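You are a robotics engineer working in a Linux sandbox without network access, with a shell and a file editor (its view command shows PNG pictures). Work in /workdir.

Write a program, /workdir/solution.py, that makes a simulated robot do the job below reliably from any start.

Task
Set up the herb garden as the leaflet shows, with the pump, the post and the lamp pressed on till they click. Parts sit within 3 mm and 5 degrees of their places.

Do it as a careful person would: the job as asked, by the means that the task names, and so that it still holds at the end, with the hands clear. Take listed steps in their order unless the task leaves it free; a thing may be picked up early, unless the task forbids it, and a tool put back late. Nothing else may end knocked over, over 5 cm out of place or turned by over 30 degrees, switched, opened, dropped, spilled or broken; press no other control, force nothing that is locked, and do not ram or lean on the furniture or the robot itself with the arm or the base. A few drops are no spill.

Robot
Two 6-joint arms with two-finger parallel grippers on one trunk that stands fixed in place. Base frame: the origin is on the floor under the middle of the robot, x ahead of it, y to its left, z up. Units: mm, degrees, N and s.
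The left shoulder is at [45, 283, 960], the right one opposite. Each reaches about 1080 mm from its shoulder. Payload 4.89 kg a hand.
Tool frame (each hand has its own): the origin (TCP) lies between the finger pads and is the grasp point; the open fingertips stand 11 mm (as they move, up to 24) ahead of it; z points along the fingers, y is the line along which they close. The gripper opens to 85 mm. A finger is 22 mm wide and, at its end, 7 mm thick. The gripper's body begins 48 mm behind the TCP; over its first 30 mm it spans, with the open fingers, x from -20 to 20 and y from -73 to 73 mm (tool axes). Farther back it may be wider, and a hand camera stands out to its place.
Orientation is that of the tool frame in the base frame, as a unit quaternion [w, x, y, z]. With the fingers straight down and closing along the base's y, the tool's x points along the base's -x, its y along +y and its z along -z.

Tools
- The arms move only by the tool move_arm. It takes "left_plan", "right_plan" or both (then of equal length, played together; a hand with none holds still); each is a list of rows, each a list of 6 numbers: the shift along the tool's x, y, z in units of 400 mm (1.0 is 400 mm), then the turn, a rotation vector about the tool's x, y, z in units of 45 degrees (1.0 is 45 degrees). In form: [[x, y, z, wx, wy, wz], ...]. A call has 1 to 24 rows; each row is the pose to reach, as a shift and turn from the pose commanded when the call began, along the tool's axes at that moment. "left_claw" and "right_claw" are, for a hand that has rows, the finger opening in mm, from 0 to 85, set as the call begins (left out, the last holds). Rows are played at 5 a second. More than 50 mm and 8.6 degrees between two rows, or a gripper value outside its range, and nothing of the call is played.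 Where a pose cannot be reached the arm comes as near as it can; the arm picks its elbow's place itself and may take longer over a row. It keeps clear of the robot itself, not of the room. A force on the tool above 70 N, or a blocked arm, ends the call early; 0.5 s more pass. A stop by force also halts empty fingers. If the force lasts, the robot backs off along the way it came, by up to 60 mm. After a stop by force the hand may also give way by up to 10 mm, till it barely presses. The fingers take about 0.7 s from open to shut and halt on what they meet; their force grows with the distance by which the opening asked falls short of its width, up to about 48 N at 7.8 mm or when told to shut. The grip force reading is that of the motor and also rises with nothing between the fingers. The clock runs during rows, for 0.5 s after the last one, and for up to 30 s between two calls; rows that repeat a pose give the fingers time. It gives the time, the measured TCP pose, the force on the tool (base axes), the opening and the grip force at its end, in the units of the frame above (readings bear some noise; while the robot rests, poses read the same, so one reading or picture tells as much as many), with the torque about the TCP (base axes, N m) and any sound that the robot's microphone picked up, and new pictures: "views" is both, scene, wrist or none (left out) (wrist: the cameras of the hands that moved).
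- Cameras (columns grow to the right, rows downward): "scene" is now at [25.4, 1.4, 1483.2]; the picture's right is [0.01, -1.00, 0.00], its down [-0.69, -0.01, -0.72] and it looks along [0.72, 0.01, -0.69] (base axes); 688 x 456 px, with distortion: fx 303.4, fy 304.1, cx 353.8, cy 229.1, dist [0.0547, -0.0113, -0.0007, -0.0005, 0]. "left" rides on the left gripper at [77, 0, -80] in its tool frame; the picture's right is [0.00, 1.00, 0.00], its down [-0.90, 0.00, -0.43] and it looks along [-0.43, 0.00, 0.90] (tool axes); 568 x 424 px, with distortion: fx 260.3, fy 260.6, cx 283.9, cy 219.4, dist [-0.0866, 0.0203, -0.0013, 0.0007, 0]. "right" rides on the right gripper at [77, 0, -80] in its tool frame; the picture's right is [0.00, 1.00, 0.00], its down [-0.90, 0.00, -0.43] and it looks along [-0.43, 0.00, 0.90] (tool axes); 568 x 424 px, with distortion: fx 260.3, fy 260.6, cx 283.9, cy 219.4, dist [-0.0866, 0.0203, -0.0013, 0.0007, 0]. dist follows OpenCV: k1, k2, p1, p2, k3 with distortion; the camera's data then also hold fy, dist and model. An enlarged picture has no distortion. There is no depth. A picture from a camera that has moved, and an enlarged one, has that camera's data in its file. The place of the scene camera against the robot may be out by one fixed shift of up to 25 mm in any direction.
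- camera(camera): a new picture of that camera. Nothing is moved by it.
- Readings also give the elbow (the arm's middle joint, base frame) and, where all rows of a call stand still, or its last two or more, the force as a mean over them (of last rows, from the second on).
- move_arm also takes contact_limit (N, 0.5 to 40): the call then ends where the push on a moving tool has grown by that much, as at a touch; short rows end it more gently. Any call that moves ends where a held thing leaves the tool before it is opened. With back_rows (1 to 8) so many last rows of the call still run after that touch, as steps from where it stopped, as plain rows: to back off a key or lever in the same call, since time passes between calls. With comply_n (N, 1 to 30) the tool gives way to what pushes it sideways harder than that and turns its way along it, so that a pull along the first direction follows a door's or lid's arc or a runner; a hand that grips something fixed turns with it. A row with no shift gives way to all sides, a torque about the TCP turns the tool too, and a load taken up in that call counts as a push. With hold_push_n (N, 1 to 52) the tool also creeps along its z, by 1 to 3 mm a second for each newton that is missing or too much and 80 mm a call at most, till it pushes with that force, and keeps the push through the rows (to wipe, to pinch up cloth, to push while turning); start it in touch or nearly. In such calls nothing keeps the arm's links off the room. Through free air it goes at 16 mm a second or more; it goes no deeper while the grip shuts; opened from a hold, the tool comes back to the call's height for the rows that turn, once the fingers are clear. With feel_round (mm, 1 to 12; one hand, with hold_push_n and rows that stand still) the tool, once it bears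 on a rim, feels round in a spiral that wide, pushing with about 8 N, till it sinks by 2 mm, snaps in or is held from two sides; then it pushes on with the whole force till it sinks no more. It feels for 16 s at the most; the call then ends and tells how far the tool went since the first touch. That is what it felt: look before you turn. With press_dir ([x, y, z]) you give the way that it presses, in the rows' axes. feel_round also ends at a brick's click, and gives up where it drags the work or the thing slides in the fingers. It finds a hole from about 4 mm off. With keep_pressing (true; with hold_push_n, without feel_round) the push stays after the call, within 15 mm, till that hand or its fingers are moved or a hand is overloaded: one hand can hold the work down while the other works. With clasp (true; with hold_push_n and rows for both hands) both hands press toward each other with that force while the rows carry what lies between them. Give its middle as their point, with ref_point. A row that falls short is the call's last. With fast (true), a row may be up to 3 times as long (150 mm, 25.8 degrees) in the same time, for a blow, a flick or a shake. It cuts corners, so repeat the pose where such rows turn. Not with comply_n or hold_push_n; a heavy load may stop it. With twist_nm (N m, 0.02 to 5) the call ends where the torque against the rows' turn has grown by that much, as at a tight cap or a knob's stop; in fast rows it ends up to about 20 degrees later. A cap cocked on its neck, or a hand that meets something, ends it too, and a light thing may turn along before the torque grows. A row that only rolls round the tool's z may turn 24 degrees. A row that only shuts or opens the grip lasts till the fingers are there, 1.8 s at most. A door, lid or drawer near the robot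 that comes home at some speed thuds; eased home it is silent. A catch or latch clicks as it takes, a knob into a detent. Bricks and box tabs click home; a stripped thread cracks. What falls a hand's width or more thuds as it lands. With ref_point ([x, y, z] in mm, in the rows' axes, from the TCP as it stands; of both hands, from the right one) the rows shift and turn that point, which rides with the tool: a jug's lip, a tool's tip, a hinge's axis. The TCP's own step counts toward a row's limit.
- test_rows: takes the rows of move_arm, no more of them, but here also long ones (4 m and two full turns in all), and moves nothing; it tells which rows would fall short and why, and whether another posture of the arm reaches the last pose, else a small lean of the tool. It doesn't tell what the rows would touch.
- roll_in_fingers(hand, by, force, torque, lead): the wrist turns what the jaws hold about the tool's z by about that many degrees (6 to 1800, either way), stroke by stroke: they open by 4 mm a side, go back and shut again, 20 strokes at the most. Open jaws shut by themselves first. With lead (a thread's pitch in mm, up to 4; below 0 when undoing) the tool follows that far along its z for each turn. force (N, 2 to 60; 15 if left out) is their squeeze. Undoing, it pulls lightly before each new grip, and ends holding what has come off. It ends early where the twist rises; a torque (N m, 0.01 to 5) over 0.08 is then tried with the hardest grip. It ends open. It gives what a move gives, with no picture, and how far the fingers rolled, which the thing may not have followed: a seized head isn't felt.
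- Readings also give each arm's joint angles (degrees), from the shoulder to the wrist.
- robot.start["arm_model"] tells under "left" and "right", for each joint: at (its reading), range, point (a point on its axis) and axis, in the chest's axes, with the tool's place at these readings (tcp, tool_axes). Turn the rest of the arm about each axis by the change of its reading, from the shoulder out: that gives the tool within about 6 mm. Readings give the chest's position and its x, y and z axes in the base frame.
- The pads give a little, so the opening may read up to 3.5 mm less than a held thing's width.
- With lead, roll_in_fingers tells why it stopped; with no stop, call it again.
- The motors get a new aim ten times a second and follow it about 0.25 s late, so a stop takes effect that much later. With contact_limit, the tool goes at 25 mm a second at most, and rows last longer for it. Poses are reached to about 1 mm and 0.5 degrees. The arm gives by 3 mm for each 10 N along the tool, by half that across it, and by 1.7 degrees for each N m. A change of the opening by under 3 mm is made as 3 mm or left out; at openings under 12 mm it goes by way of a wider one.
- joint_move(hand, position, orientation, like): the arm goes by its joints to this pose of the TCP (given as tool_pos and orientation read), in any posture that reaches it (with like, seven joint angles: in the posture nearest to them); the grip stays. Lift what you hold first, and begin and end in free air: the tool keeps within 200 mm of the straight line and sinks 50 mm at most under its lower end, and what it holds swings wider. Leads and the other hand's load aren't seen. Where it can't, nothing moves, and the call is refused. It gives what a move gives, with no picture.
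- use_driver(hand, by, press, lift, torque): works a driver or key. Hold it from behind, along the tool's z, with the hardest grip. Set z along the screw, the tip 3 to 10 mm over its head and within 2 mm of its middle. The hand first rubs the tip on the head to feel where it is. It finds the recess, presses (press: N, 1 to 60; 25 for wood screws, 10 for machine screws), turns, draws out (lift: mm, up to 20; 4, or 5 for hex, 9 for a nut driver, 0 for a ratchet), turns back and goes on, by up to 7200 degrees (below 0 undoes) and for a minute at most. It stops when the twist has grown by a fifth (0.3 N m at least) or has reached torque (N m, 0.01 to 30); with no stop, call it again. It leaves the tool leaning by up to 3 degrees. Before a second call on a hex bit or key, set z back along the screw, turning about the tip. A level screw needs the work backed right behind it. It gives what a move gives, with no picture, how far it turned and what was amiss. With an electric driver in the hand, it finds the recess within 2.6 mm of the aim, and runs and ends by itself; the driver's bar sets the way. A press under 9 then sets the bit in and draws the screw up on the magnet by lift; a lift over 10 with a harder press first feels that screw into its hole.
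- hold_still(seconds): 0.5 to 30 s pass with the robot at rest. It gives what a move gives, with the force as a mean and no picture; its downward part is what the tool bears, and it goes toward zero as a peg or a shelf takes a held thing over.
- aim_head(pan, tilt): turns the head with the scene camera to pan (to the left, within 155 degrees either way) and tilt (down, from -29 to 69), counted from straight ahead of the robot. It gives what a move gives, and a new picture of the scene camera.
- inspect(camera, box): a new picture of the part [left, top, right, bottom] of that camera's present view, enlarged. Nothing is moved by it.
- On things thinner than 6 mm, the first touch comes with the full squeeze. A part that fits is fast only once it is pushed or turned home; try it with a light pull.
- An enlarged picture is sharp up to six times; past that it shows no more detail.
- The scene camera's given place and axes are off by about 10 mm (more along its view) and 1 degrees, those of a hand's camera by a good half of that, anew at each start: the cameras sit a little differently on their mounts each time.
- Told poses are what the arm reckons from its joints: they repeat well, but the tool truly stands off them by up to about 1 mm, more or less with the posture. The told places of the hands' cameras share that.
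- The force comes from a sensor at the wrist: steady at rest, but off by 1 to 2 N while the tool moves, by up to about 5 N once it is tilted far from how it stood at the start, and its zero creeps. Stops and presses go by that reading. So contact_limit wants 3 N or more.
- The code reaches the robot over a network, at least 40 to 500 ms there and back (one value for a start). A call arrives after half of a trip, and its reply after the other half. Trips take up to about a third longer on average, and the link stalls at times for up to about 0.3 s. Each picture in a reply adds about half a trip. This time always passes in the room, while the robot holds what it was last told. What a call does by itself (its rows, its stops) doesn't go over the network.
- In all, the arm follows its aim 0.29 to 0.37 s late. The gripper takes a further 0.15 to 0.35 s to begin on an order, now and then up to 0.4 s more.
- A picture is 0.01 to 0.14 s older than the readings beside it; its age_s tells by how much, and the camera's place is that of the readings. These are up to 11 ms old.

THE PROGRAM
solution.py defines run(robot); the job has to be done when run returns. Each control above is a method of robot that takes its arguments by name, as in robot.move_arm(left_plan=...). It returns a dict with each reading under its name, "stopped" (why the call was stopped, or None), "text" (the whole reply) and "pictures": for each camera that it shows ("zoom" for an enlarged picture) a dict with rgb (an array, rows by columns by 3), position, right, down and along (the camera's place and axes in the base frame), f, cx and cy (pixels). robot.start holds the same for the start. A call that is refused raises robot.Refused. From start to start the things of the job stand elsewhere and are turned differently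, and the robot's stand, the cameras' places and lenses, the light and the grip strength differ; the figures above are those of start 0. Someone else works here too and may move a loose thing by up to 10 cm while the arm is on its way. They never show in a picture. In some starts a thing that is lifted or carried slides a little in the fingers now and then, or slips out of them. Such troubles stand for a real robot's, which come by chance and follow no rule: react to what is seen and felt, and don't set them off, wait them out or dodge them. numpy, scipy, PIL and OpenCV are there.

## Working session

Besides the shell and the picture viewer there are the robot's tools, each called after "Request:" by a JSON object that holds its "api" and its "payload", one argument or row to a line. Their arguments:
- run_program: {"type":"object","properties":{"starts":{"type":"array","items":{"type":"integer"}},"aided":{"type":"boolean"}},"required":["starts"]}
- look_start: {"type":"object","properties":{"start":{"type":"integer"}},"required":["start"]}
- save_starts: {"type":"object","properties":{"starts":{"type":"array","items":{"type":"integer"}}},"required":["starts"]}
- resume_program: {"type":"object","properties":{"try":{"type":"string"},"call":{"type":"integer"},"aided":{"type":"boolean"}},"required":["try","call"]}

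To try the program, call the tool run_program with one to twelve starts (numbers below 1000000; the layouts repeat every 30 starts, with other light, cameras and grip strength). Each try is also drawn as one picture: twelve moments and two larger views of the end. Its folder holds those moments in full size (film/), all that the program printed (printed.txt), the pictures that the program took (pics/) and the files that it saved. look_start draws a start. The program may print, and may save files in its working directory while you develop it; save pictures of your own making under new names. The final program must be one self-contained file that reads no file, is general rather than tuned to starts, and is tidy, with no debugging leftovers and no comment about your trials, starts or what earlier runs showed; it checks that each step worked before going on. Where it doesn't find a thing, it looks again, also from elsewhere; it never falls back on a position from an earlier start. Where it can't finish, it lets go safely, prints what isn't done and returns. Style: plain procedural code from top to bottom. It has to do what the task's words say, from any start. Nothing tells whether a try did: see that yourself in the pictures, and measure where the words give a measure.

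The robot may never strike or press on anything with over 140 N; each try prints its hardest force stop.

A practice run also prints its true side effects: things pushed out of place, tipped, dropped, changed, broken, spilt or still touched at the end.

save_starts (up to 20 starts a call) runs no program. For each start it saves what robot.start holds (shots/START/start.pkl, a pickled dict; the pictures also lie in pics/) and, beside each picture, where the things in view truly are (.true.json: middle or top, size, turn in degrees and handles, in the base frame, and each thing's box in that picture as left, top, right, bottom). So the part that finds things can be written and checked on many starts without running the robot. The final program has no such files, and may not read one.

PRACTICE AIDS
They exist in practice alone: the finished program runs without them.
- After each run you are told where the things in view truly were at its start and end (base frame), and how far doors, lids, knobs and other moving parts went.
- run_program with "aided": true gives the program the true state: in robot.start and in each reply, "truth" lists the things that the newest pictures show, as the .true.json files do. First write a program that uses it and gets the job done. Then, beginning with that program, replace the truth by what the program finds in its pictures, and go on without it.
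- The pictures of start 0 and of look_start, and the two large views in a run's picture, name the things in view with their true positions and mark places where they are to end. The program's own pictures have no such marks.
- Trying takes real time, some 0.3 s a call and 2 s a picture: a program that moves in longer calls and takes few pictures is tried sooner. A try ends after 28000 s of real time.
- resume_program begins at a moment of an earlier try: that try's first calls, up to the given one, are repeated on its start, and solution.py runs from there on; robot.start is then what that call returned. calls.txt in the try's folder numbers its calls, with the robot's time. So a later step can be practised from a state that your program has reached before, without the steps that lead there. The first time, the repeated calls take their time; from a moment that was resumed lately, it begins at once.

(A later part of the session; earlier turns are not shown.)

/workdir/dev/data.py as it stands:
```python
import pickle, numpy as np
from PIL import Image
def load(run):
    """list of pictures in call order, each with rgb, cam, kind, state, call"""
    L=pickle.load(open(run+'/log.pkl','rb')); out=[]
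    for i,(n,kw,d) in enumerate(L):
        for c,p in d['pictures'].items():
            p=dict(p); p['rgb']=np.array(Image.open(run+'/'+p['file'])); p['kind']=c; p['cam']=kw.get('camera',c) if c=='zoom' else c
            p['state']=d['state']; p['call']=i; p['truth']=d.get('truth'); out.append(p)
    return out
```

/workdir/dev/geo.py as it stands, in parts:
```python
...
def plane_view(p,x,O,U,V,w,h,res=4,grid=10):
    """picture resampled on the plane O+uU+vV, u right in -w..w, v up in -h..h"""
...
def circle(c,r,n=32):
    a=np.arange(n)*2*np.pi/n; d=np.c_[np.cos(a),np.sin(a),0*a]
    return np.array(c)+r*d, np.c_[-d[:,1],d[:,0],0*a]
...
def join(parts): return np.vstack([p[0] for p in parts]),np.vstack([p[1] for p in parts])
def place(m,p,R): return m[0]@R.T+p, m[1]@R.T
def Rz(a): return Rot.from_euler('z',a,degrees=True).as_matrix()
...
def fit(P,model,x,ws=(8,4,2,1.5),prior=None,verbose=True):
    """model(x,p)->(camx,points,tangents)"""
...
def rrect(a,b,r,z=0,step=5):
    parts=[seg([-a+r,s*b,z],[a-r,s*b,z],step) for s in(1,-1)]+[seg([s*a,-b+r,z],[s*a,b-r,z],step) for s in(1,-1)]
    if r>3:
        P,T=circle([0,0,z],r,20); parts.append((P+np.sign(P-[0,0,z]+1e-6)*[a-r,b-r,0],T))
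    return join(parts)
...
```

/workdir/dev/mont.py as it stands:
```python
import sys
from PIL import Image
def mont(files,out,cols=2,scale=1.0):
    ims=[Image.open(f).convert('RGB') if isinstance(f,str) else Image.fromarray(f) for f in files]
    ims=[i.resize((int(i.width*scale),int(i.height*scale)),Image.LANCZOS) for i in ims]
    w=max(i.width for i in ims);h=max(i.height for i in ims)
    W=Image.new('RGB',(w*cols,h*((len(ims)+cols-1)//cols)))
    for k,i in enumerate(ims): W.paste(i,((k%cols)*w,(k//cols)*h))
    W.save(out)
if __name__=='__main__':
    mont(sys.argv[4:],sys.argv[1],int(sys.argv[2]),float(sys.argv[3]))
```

Request:
{"api": "run_program", "payload": {
  "starts": [0,1,3,8,12,23],
  "aided": true
}}

```text
start 0: the program ran to its end; ended at 49 s after 41 calls; force stops 0; side effects: none; picture: runs/008_start0/film.png
truly, at the start (base frame, mm): garden tank middle [845.0, 36.0, 777.0], turned 75.0 degrees; planting deck middle [694.0, 370.0, 756.0], turned -90.0 degrees; green pod basket middle [674.0, -124.0, 759.0], turned 80.0 degrees; peat plug middle [730.0, -172.0, 767.0], turned -90.0 degrees; pod dome middle [792.0, -172.0, 765.0], turned -90.0 degrees; green pod basket middle [607.0, -215.0, 759.0], turned 178.0 degrees; peat plug middle [730.0, -226.0, 767.0], turned -90.0 degrees; pod dome middle [616.0, -334.0, 747.0], turned -91.0 degrees; green pod basket middle [675.0, -334.0, 764.0], turned -90.0 degrees; peat plug middle [730.0, -280.0, 767.0], turned -90.0 degrees; pod dome middle [792.0, -280.0, 765.0], turned -90.0 degrees; yellow pod basket middle [675.0, -226.0, 764.0], turned -90.0 degrees; peat plug middle [730.0, -334.0, 767.0], turned -90.0 degrees; pod dome middle [954.0, -253.0, 747.0],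 turned 38.0 degrees; yellow pod basket middle [646.0, -438.0, 759.0], turned -36.0 degrees; peat plug middle [730.0, -388.0, 767.0], turned -90.0 degrees
truly, at the end (base frame, mm): garden tank middle [845.0, 36.0, 777.0], turned 75.0 degrees; planting deck middle [694.0, 370.0, 756.0], turned -90.0 degrees; green pod basket middle [674.0, -124.0, 759.0], turned 80.0 degrees; peat plug middle [730.0, -172.0, 767.0], turned -90.0 degrees; pod dome middle [792.0, -172.0, 765.0], turned -90.0 degrees; green pod basket middle [607.0, -215.0, 759.0], turned 178.0 degrees; peat plug middle [730.0, -226.0, 767.0], turned -90.0 degrees; pod dome middle [616.0, -334.0, 747.0], turned -91.0 degrees; green pod basket middle [675.0, -334.0, 764.0], turned -90.0 degrees; peat plug middle [730.0, -280.0, 767.0], turned -90.0 degrees; pod dome middle [792.0, -280.0, 765.0], turned -90.0 degrees; yellow pod basket middle [675.0, -226.0, 764.0], turned -90.0 degrees; peat plug middle [730.0, -334.0, 767.0], turned -90.0 degrees; pod dome middle [954.0, -253.0, 747.0], turned 38.0 degrees; yellow pod basket middle [646.0, -438.0, 759.0], turned -36.0 degrees; peat plug middle [730.0, -388.0, 767.0], turned -90.0 degrees

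start 1: the program ran to its end; ended at 53 s after 37 calls; force stops 0; side effects: none; picture: runs/008_start1/film.png
truly, at the start (base frame, mm): garden tank middle [808.0, 33.0, 777.0], turned 14.0 degrees; planting deck middle [701.0, 362.0, 756.0], turned 107.0 degrees; green pod basket middle [675.0, -172.0, 764.0], turned -90.0 degrees; peat plug middle [686.0, -128.0, 762.0], turned 105.0 degrees; pod dome middle [792.0, -172.0, 765.0], turned -90.0 degrees; green pod basket middle [675.0, -280.0, 764.0], turned -90.0 degrees; peat plug middle [613.0, -353.0, 762.0], turned -24.0 degrees; pod dome middle [921.0, -227.0, 747.0], turned 131.0 degrees; green pod basket middle [675.0, -334.0, 764.0], turned -90.0 degrees; peat plug middle [730.0, -280.0, 767.0], turned -90.0 degrees; pod dome middle [603.0, -189.0, 747.0], turned -81.0 degrees; yellow pod basket middle [675.0, -226.0, 764.0], turned -90.0 degrees; peat plug middle [730.0, -334.0, 767.0], turned -90.0 degrees; pod dome middle [792.0, -334.0, 765.0], turned -90.0 degrees; yellow pod basket middle [644.0, -434.0, 759.0], turned 61.0 degrees; peat plug middle [730.0, -388.0, 767.0], turned -90.0 degrees
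truly, at the end (base frame, mm): garden tank middle [808.0, 33.0, 777.0], turned 14.0 degrees; planting deck middle [701.0, 362.0, 756.0], turned 107.0 degrees; green pod basket middle [675.0, -172.0, 764.0], turned -90.0 degrees; peat plug middle [686.0, -128.0, 762.0], turned 105.0 degrees; pod dome middle [792.0, -172.0, 765.0], turned -90.0 degrees; green pod basket middle [675.0, -280.0, 764.0], turned -90.0 degrees; peat plug middle [613.0, -353.0, 762.0], turned -24.0 degrees; pod dome middle [921.0, -227.0, 747.0], turned 131.0 degrees; green pod basket middle [675.0, -334.0, 764.0], turned -90.0 degrees; peat plug middle [730.0, -280.0, 767.0], turned -90.0 degrees; pod dome middle [603.0, -189.0, 747.0], turned -81.0 degrees; yellow pod basket middle [675.0, -226.0, 764.0], turned -90.0 degrees; peat plug middle [730.0, -334.0, 767.0], turned -90.0 degrees; pod dome middle [792.0, -334.0, 765.0], turned -90.0 degrees; yellow pod basket middle [644.0, -434.0, 759.0], turned 61.0 degrees; peat plug middle [730.0, -388.0, 767.0], turned -90.0 degrees

start 3: the program ran to its end; ended at 44 s after 37 calls; force stops 0; side effects: none; picture: runs/008_start3/film.png
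truly, at the start (base frame, mm): garden tank middle [723.0, 79.0, 777.0], turned -175.0 degrees; planting deck middle [689.0, 404.0, 756.0], turned -88.0 degrees; green pod basket middle [799.0, -421.0, 759.0], turned 120.0 degrees; peat plug middle [627.0, -117.0, 762.0], turned 73.0 degrees; pod dome middle [743.0, -123.0, 765.0], turned -176.0 degrees; green pod basket middle [624.0, -268.0, 759.0], turned 65.0 degrees; peat plug middle [628.0, -316.0, 762.0], turned -176.0 degrees; pod dome middle [853.0, -158.0, 765.0], turned -3.0 degrees; green pod basket middle [675.0, -284.0, 764.0], turned -90.0 degrees; peat plug middle [612.0, -209.0, 762.0], turned -43.0 degrees; pod dome middle [930.0, -162.0, 747.0], turned 70.0 degrees; yellow pod basket middle [675.0, -176.0, 764.0], turned -90.0 degrees; peat plug middle [730.0, -284.0, 767.0], turned -90.0 degrees; pod dome middle [792.0, -284.0, 765.0], turned -90.0 degrees; yellow pod basket middle [675.0, -338.0, 764.0], turned -90.0 degrees; peat plug middle [730.0, -338.0, 767.0], turned -90.0 degrees
truly, at the end (base frame, mm): garden tank middle [723.0, 79.0, 777.0], turned -175.0 degrees; planting deck middle [689.0, 404.0, 756.0], turned -88.0 degrees; green pod basket middle [799.0, -421.0, 759.0], turned 120.0 degrees; peat plug middle [627.0, -117.0, 762.0], turned 73.0 degrees; pod dome middle [743.0, -123.0, 765.0], turned -176.0 degrees; green pod basket middle [624.0, -268.0, 759.0], turned 65.0 degrees; peat plug middle [628.0, -316.0, 762.0], turned -176.0 degrees; pod dome middle [853.0, -158.0, 765.0], turned -3.0 degrees; green pod basket middle [675.0, -284.0, 764.0], turned -90.0 degrees; peat plug middle [612.0, -209.0, 762.0], turned -43.0 degrees; pod dome middle [930.0, -162.0, 747.0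], turned 70.0 degrees; yellow pod basket middle [675.0, -176.0, 764.0], turned -90.0 degrees; peat plug middle [730.0, -284.0, 767.0], turned -90.0 degrees; pod dome middle [792.0, -284.0, 765.0], turned -90.0 degrees; yellow pod basket middle [675.0, -338.0, 764.0], turned -90.0 degrees; peat plug middle [730.0, -338.0, 767.0], turned -90.0 degrees

start 8: the program ran to its end; ended at 50 s after 37 calls; force stops 0; side effects: none; picture: runs/008_start8/film.png
truly, at the start (base frame, mm): garden tank middle [840.0, 2.0, 777.0], turned 0.0 degrees; planting deck middle [745.0, 330.0, 756.0], turned -99.0 degrees; green pod basket middle [725.0, -222.0, 764.0], turned -90.0 degrees; peat plug middle [703.0, -149.0, 762.0], turned 161.0 degrees; pod dome middle [842.0, -222.0, 765.0], turned -90.0 degrees; green pod basket middle [725.0, -330.0, 764.0], turned -90.0 degrees; peat plug middle [676.0, -414.0, 762.0], turned -127.0 degrees; pod dome middle [842.0, -276.0, 765.0], turned -90.0 degrees; green pod basket middle [725.0, -384.0, 764.0], turned -90.0 degrees; peat plug middle [780.0, -330.0, 767.0], turned -90.0 degrees; pod dome middle [783.0, -390.0, 765.0], turned -74.0 degrees; yellow pod basket middle [655.0, -250.0, 759.0], turned -132.0 degrees; peat plug middle [662.0, -321.0, 762.0], turned 67.0 degrees; pod dome middle [986.0, -296.0, 747.0], turned 136.0 degrees; yellow pod basket middle [718.0, -487.0, 759.0], turned 155.0 degrees; peat plug middle [891.0, -484.0, 762.0], turned -51.0 degrees
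truly, at the end (base frame, mm): garden tank middle [840.0, 2.0, 777.0], turned 0.0 degrees; planting deck middle [745.0, 330.0, 756.0], turned -99.0 degrees; green pod basket middle [725.0, -222.0, 764.0], turned -90.0 degrees; peat plug middle [703.0, -149.0, 762.0], turned 161.0 degrees; pod dome middle [842.0, -222.0, 765.0], turned -90.0 degrees; green pod basket middle [725.0, -330.0, 764.0], turned -90.0 degrees; peat plug middle [676.0, -414.0, 762.0], turned -127.0 degrees; pod dome middle [842.0, -276.0, 765.0], turned -90.0 degrees; green pod basket middle [725.0, -384.0, 764.0], turned -90.0 degrees; peat plug middle [780.0, -330.0, 767.0], turned -90.0 degrees; pod dome middle [783.0, -390.0, 765.0], turned -74.0 degrees; yellow pod basket middle [655.0, -250.0, 759.0], turned -132.0 degrees; peat plug middle [662.0, -321.0, 762.0], turned 67.0 degrees; pod dome middle [986.0, -296.0, 747.0], turned 136.0 degrees; yellow pod basket middle [718.0, -487.0, 759.0], turned 155.0 degrees; peat plug middle [891.0, -484.0, 762.0], turned -51.0 degrees

start 12: the program ran to its end; ended at 58 s after 37 calls; force stops 0; side effects: none; picture: runs/008_start12/film.png
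truly, at the start (base frame, mm): garden tank middle [815.0, 73.0, 777.0], turned 8.0 degrees; planting deck middle [739.0, 432.0, 756.0], turned -84.0 degrees; green pod basket middle [725.0, -122.0, 764.0], turned -90.0 degrees; peat plug middle [941.0, -388.0, 762.0], turned 138.0 degrees; pod dome middle [842.0, -122.0, 765.0], turned -90.0 degrees; green pod basket middle [653.0, -211.0, 759.0], turned 174.0 degrees; peat plug middle [975.0, -192.0, 762.0], turned 4.0 degrees; pod dome middle [842.0, -176.0, 765.0], turned -90.0 degrees; green pod basket middle [725.0, -284.0, 764.0], turned -90.0 degrees; peat plug middle [661.0, -305.0, 762.0], turned 146.0 degrees; pod dome middle [842.0, -230.0, 765.0], turned -90.0 degrees; yellow pod basket middle [657.0, -156.0, 759.0], turned 173.0 degrees; peat plug middle [780.0, -284.0, 767.0], turned -90.0 degrees; pod dome middle [842.0, -284.0, 765.0], turned -90.0 degrees; yellow pod basket middle [682.0, -362.0, 759.0], turned 98.0 degrees; peat plug middle [780.0, -338.0, 767.0], turned -90.0 degrees
truly, at the end (base frame, mm): garden tank middle [815.0, 73.0, 777.0], turned 8.0 degrees; planting deck middle [739.0, 432.0, 756.0], turned -84.0 degrees; green pod basket middle [725.0, -122.0, 764.0], turned -90.0 degrees; peat plug middle [941.0, -388.0, 762.0], turned 138.0 degrees; pod dome middle [842.0, -122.0, 765.0], turned -90.0 degrees; green pod basket middle [653.0, -211.0, 759.0], turned 174.0 degrees; peat plug middle [975.0, -192.0, 762.0], turned 4.0 degrees; pod dome middle [842.0, -176.0, 765.0], turned -90.0 degrees; green pod basket middle [725.0, -284.0, 764.0], turned -90.0 degrees; peat plug middle [661.0, -305.0, 762.0], turned 146.0 degrees; pod dome middle [842.0, -230.0, 765.0], turned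 -90.0 degrees; yellow pod basket middle [657.0, -156.0, 759.0], turned 173.0 degrees; peat plug middle [780.0, -284.0, 767.0], turned -90.0 degrees; pod dome middle [842.0, -284.0, 765.0], turned -90.0 degrees; yellow pod basket middle [682.0, -362.0, 759.0], turned 98.0 degrees; peat plug middle [780.0, -338.0, 767.0], turned -90.0 degrees

start 23: the program ran to its end; ended at 54 s after 37 calls; force stops 0; side effects: none; picture: runs/008_start23/film.png
truly, at the start (base frame, mm): garden tank middle [803.0, 122.0, 777.0], turned 179.0 degrees; planting deck middle [726.0, 435.0, 756.0], turned -91.0 degrees; green pod basket middle [725.0, -122.0, 764.0], turned -90.0 degrees; peat plug middle [779.0, -81.0, 762.0], turned -118.0 degrees; pod dome middle [887.0, -1.0, 747.0], turned -163.0 degrees; green pod basket middle [725.0, -230.0, 764.0], turned -90.0 degrees; peat plug middle [1002.0, -194.0, 762.0], turned -91.0 degrees; pod dome middle [842.0, -176.0, 765.0], turned -90.0 degrees; green pod basket middle [725.0, -284.0, 764.0], turned -90.0 degrees; peat plug middle [670.0, -150.0, 762.0], turned 69.0 degrees; pod dome middle [655.0, -252.0, 747.0], turned -37.0 degrees; yellow pod basket middle [725.0, -176.0, 764.0], turned -90.0 degrees; peat plug middle [780.0, -284.0, 767.0], turned -90.0 degrees; pod dome middle [942.0, -184.0, 765.0], turned -8.0 degrees; yellow pod basket middle [697.0, -389.0, 759.0], turned 40.0 degrees; peat plug middle [676.0, -330.0, 762.0], turned -12.0 degrees
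truly, at the end (base frame, mm): garden tank middle [803.0, 122.0, 777.0], turned 179.0 degrees; planting deck middle [726.0, 435.0, 756.0], turned -91.0 degrees; green pod basket middle [725.0, -122.0, 764.0], turned -90.0 degrees; peat plug middle [779.0, -81.0, 762.0], turned -118.0 degrees; pod dome middle [887.0, -1.0, 747.0], turned -163.0 degrees; green pod basket middle [725.0, -230.0, 764.0], turned -90.0 degrees; peat plug middle [1002.0, -194.0, 762.0], turned -91.0 degrees; pod dome middle [842.0, -176.0, 765.0], turned -90.0 degrees; green pod basket middle [725.0, -284.0, 764.0], turned -90.0 degrees; peat plug middle [670.0, -150.0, 762.0], turned 69.0 degrees; pod dome middle [655.0, -252.0, 747.0], turned -37.0 degrees; yellow pod basket middle [725.0, -176.0, 764.0], turned -90.0 degrees; peat plug middle [780.0, -284.0, 767.0], turned -90.0 degrees; pod dome middle [942.0, -184.0, 765.0], turned -8.0 degrees; yellow pod basket middle [697.0, -389.0, 759.0], turned 40.0 degrees; peat plug middle [676.0, -330.0, 762.0], turned -12.0 degrees
```

```bash
cd /workdir; ls -d runs/008*; R=runs/008_start0; Z=($(ls $R/p*_zoom.png)); S=($(ls $R/p*_scene.png)); python3 dev/mont.py v/a.png 3 0.9 ${Z[0]} ${Z[1]} ${Z[4]} ${Z[-1]} ${S[-2]} ${S[-1]}
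```

```text
runs/008_start0
runs/008_start1
runs/008_start12
runs/008_start23
runs/008_start3
runs/008_start8
```

View /workdir/v/a.png

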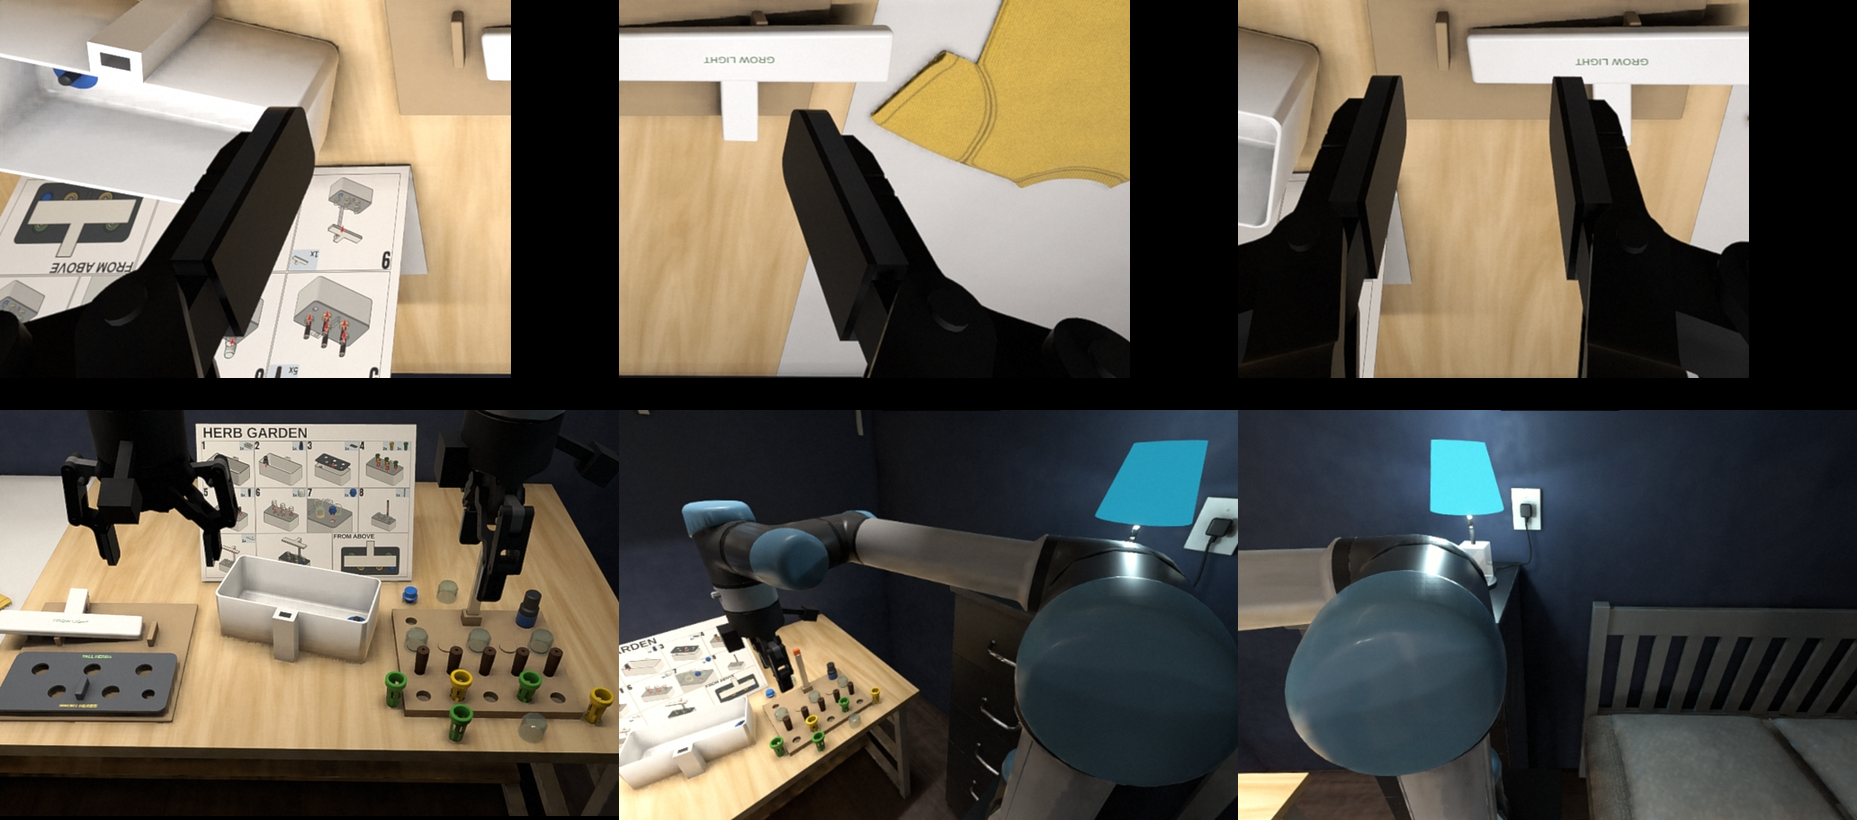

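```bash
cd /workdir
cat > dev/t.py <<'EOF'
from geo import *
D=load('runs/008_start0')
Z=[p for p in D if p['kind']=='zoom']; S=[p for p in D if p['kind']=='scene']
br=lambda a:(255*(a/255.)**.4).astype('u1')
g=Z[-1]; g['rgb']=br(g['rgb']); z=np.zeros(6)
print(g['state']['right_tool_pos'],g['state']['left_tool_pos'])
a=plane_view(g,z,[480,-150,1230],[0,-1,0],[0,0,1],130,120,3,20)
b=plane_view(g,z,[480,150,1230],[0,-1,0],[0,0,1],130,120,3,20)
E=load('runs/004_start0'+'') if False else None
mont([a,b,br(S[-2]['rgb']),br(np.array(Image.open('runs/004_start0/pics/005_right.png')))],'v/a.png',2)
EOF
python3 dev/t.py
```

```text
[479.2, -149.6, 1149.6] [481.5, 150.0, 1151.9]
```

View /workdir/v/a.png

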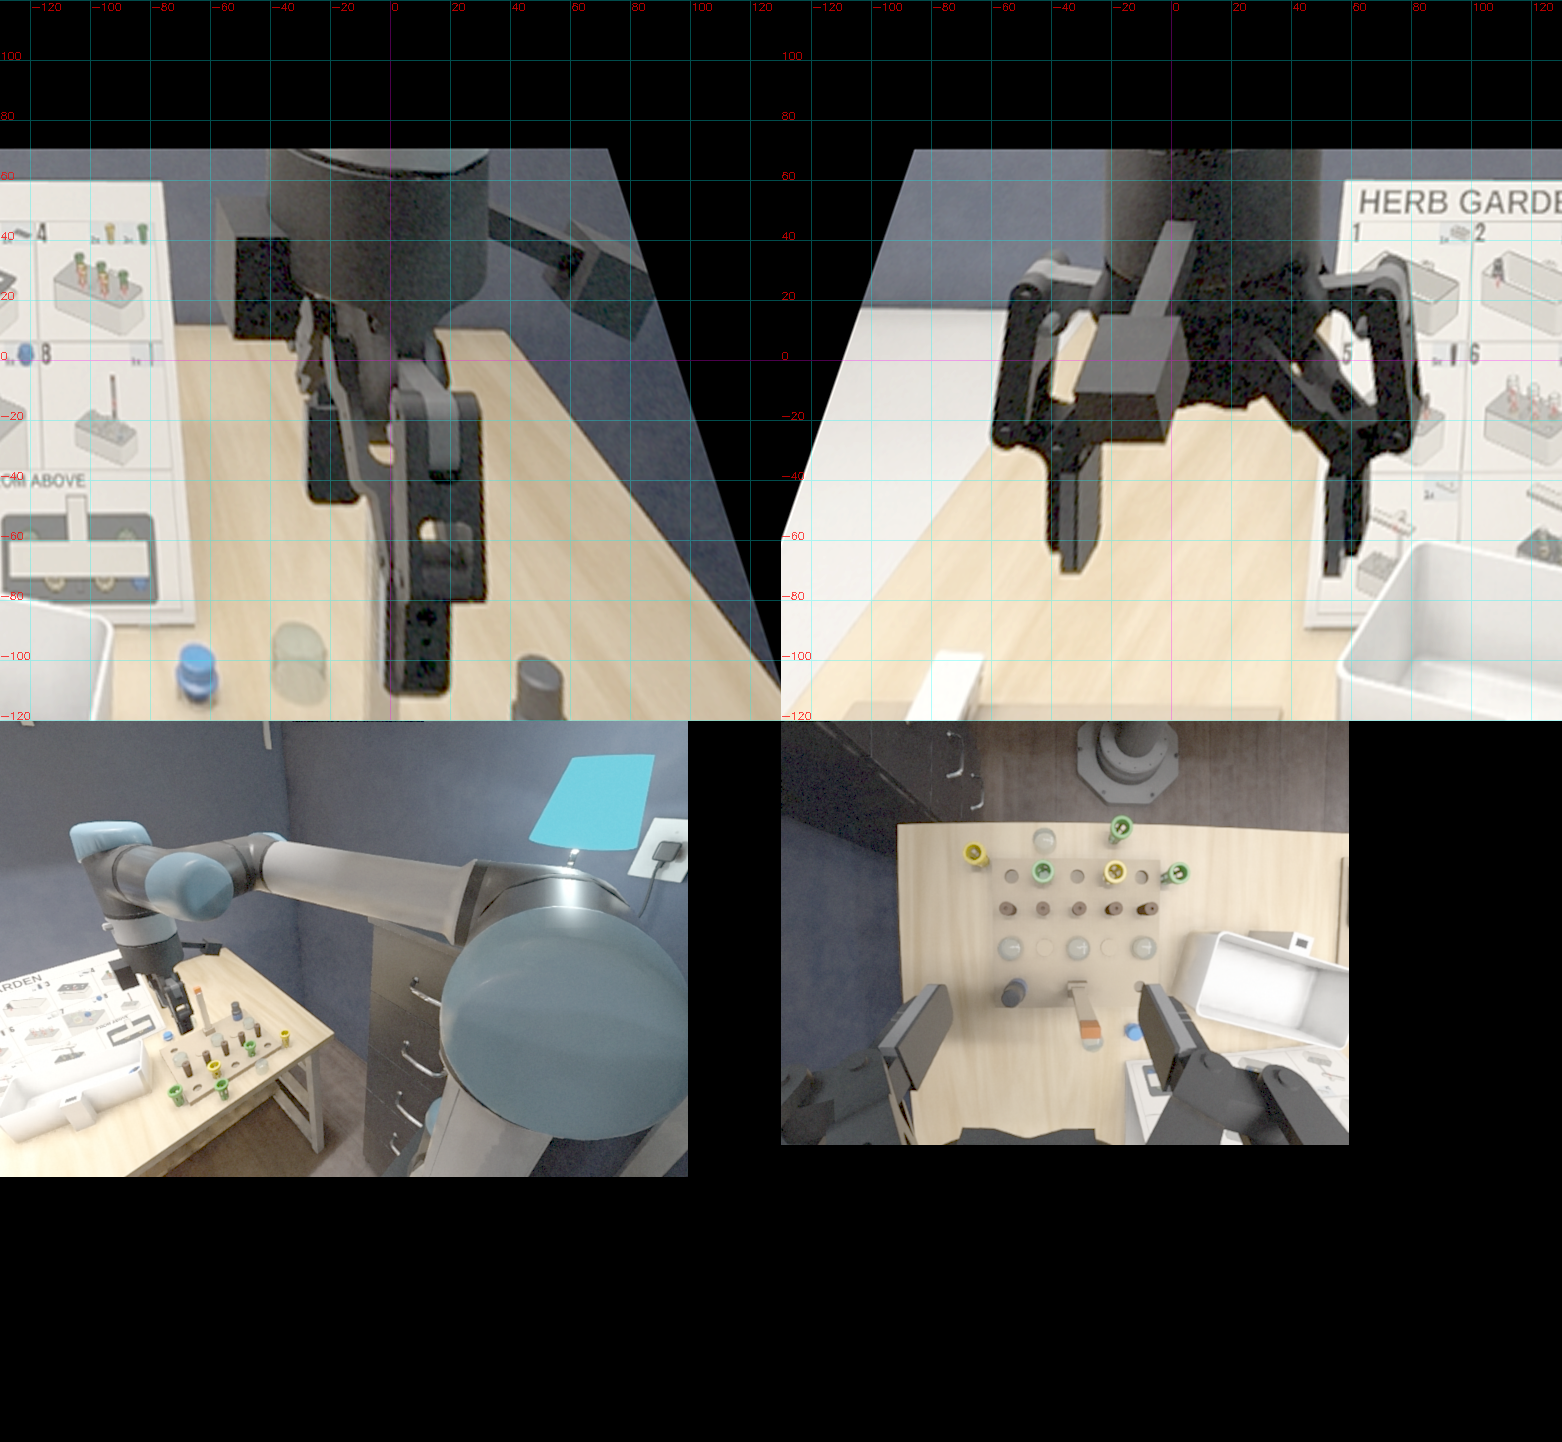

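```bash
cd /workdir; cat > dev/t.py <<'EOF'
from geo import *
import json
D=load('runs/008_start0'); S=[p for p in D if p['kind']=='scene']
def rr(pic,uv):
    K=np.array([[pic['f'],0,pic['cx']],[0,pic.get('fy',pic['f']),pic['cy']],[0,0,1]])
    x=cv2.undistortPoints(np.array([[uv]],float),K,np.array(pic.get('dist',[0]*5),float))[0,0]
    return np.array(pic['right'])*x[0]+np.array(pic['down'])*x[1]+pic['along']
p=S[-2]
for uv in[(372,199),(366,415),(415,262),(333,311)]:
    r=rr(p,uv); print(uv,p['position']+r*(-625-p['position'][1])/r[1])
for s in(0,1,3,8,12,23):
    D=load(f'runs/008_start{s}'); Z=[p for p in D if p['kind']=='zoom']
    P=[p for p in Z[6:17] if p['cam']=='left']
    dk=[t for t in D[0]['truth'] if t['name']=='planting deck'][0]
    M=join([circle([u,v,0],13.75) for u,v in[(-85,24),(0,24),(85,24),(-42.5,-26),(42.5,-26)]]+[circle([103,-30,0],10.2,24),rrect(135.05,65.05,15)])
    model=lambda x,p:(x[:6],)+place(M,x[6:9],Rz(x[9]))
    x=fit(P,model,[0]*6+dk['centre'][:2]+[753.6,dk['yaw']],(24,16,12,8,6,4,2,1.5,1.5),np.r_[[.01]*6,[.3]*4])
    print(s,x,dk['centre'],dk['yaw'],Z[0]['state']['left_opening'],Z[0]['state']['right_opening'],Z[4]['state']['left_opening'],Z[4]['state']['right_opening'])
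    print('   told mount',(Z[0]['position']-Z[0]['state']['left_tool_pos']),Z[0]['along']*100,Z[0]['state']['left_orientation'],D[1]['f'],D[1]['cx'],D[1]['cy'],D[1]['rgb'].shape)
    pickle.dump(x,open(f'v/cal{s}.pkl','wb'))
EOF
python3 dev/t.py
```

```text
(372, 199) [ 474.23 -625.   1190.49]
(366, 415) [ 469.91 -625.    235.53]
(415, 262) [ 327.   -625.   1068.44]
(333, 311) [ 650.67 -625.    676.04]
n 2021 med 0.185 0 [  4.55 -12.24   0.33  -0.69  -0.12  -0.22 694.03 369.67 753.63 -89.56] [694.0, 370.0, 756.0] -90.0 85.2 85.2 36.9 36.0
   told mount [-76.9   0.   80. ] [ 43.1    0.02 -90.23] [0.0, -0.001, 1.0, 0.0] 260.3 283.9 219.4 (424, 568, 3)
n 2005 med 0.13 1 [  1.78   4.9    7.26   0.07   0.34  -0.72 700.93 362.13 753.7  106.64] [701.0, 362.0, 756.0] 107.0 85.0 85.0 36.0 36.0
   told mount [-77.3  -0.1  79.9] [ 43.12   0.05 -90.23] [0.001, 0.0, 1.0, 0.0] 260.3 283.9 219.4 (424, 568, 3)
n 2021 med 0.118 3 [  2.79   1.14  -8.34   0.22  -0.01   0.18 689.14 404.56 753.85 -87.86] [689.0, 404.0, 756.0] -88.0 85.2 85.2 36.5 36.8
   told mount [-77.    0.   79.9] [ 43.11   0.04 -90.23] [0.001, 0.0, 1.0, 0.0] 260.3 283.9 219.4 (424, 568, 3)
n 2018 med 0.143 8 [  3.47  -4.39  -6.55  -0.2   -0.11   0.15 745.96 330.67 754.51 -99.33] [745.0, 330.0, 756.0] -99.0 85.0 85.0 36.4 36.0
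   told mount [-76.9   0.5  80.1] [ 43.19  -0.08 -90.19] [0.0, 0.0, 1.0, 0.0] 260.3 283.9 219.4 (424, 568, 3)
n 2018 med 0.121 12 [  2.68   1.48  10.17  -0.47  -0.18  -0.31 738.91 432.27 753.65 -83.49] [739.0, 432.0, 756.0] -84.0 85.2 85.2 36.4 35.6
   told mount [-76.9   0.2  80.1] [ 43.01  -0.   -90.27] [0.0, 0.001, 1.0, 0.0] 260.3 283.9 219.4 (424, 568, 3)
n 2016 med 0.119 23 [  7.08   0.99  11.63  -0.09  -0.07  -0.44 725.87 435.52 753.51 -91.04] [726.0, 435.0, 756.0] -91.0 85.3 85.3 36.0 36.7
   told mount [-76.8   0.   80.1] [ 43.09   0.16 -90.24] [0.0, 0.001, 1.0, 0.001] 260.3 283.9 219.4 (424, 568, 3)
```

```bash
cd /workdir && ls && ls dev runs v | head -100 && cat mk.sh
```

```text
__pycache__
dev
mk.sh
pics
runs
shots
solution.py
start0
v
dev:
base.py
cal.py
data.py
e1.py
e2.py
e3.py
e4.py
geo.py
mont.py
t.py

runs:
003_start0
004_start0
005_start14
005_start20
005_start6
006_start0
007_start0
008_start0
008_start1
008_start12
008_start23
008_start3
008_start8

v:
a.png
a0.png
a1.png
b.png
cal0.pkl
cal1.pkl
cal12.pkl
cal23.pkl
cal3.pkl
cal8.pkl
#!/bin/bash
cd /workdir; cat dev/base.py "$@" > solution.py; python3 -m py_compile solution.py
```

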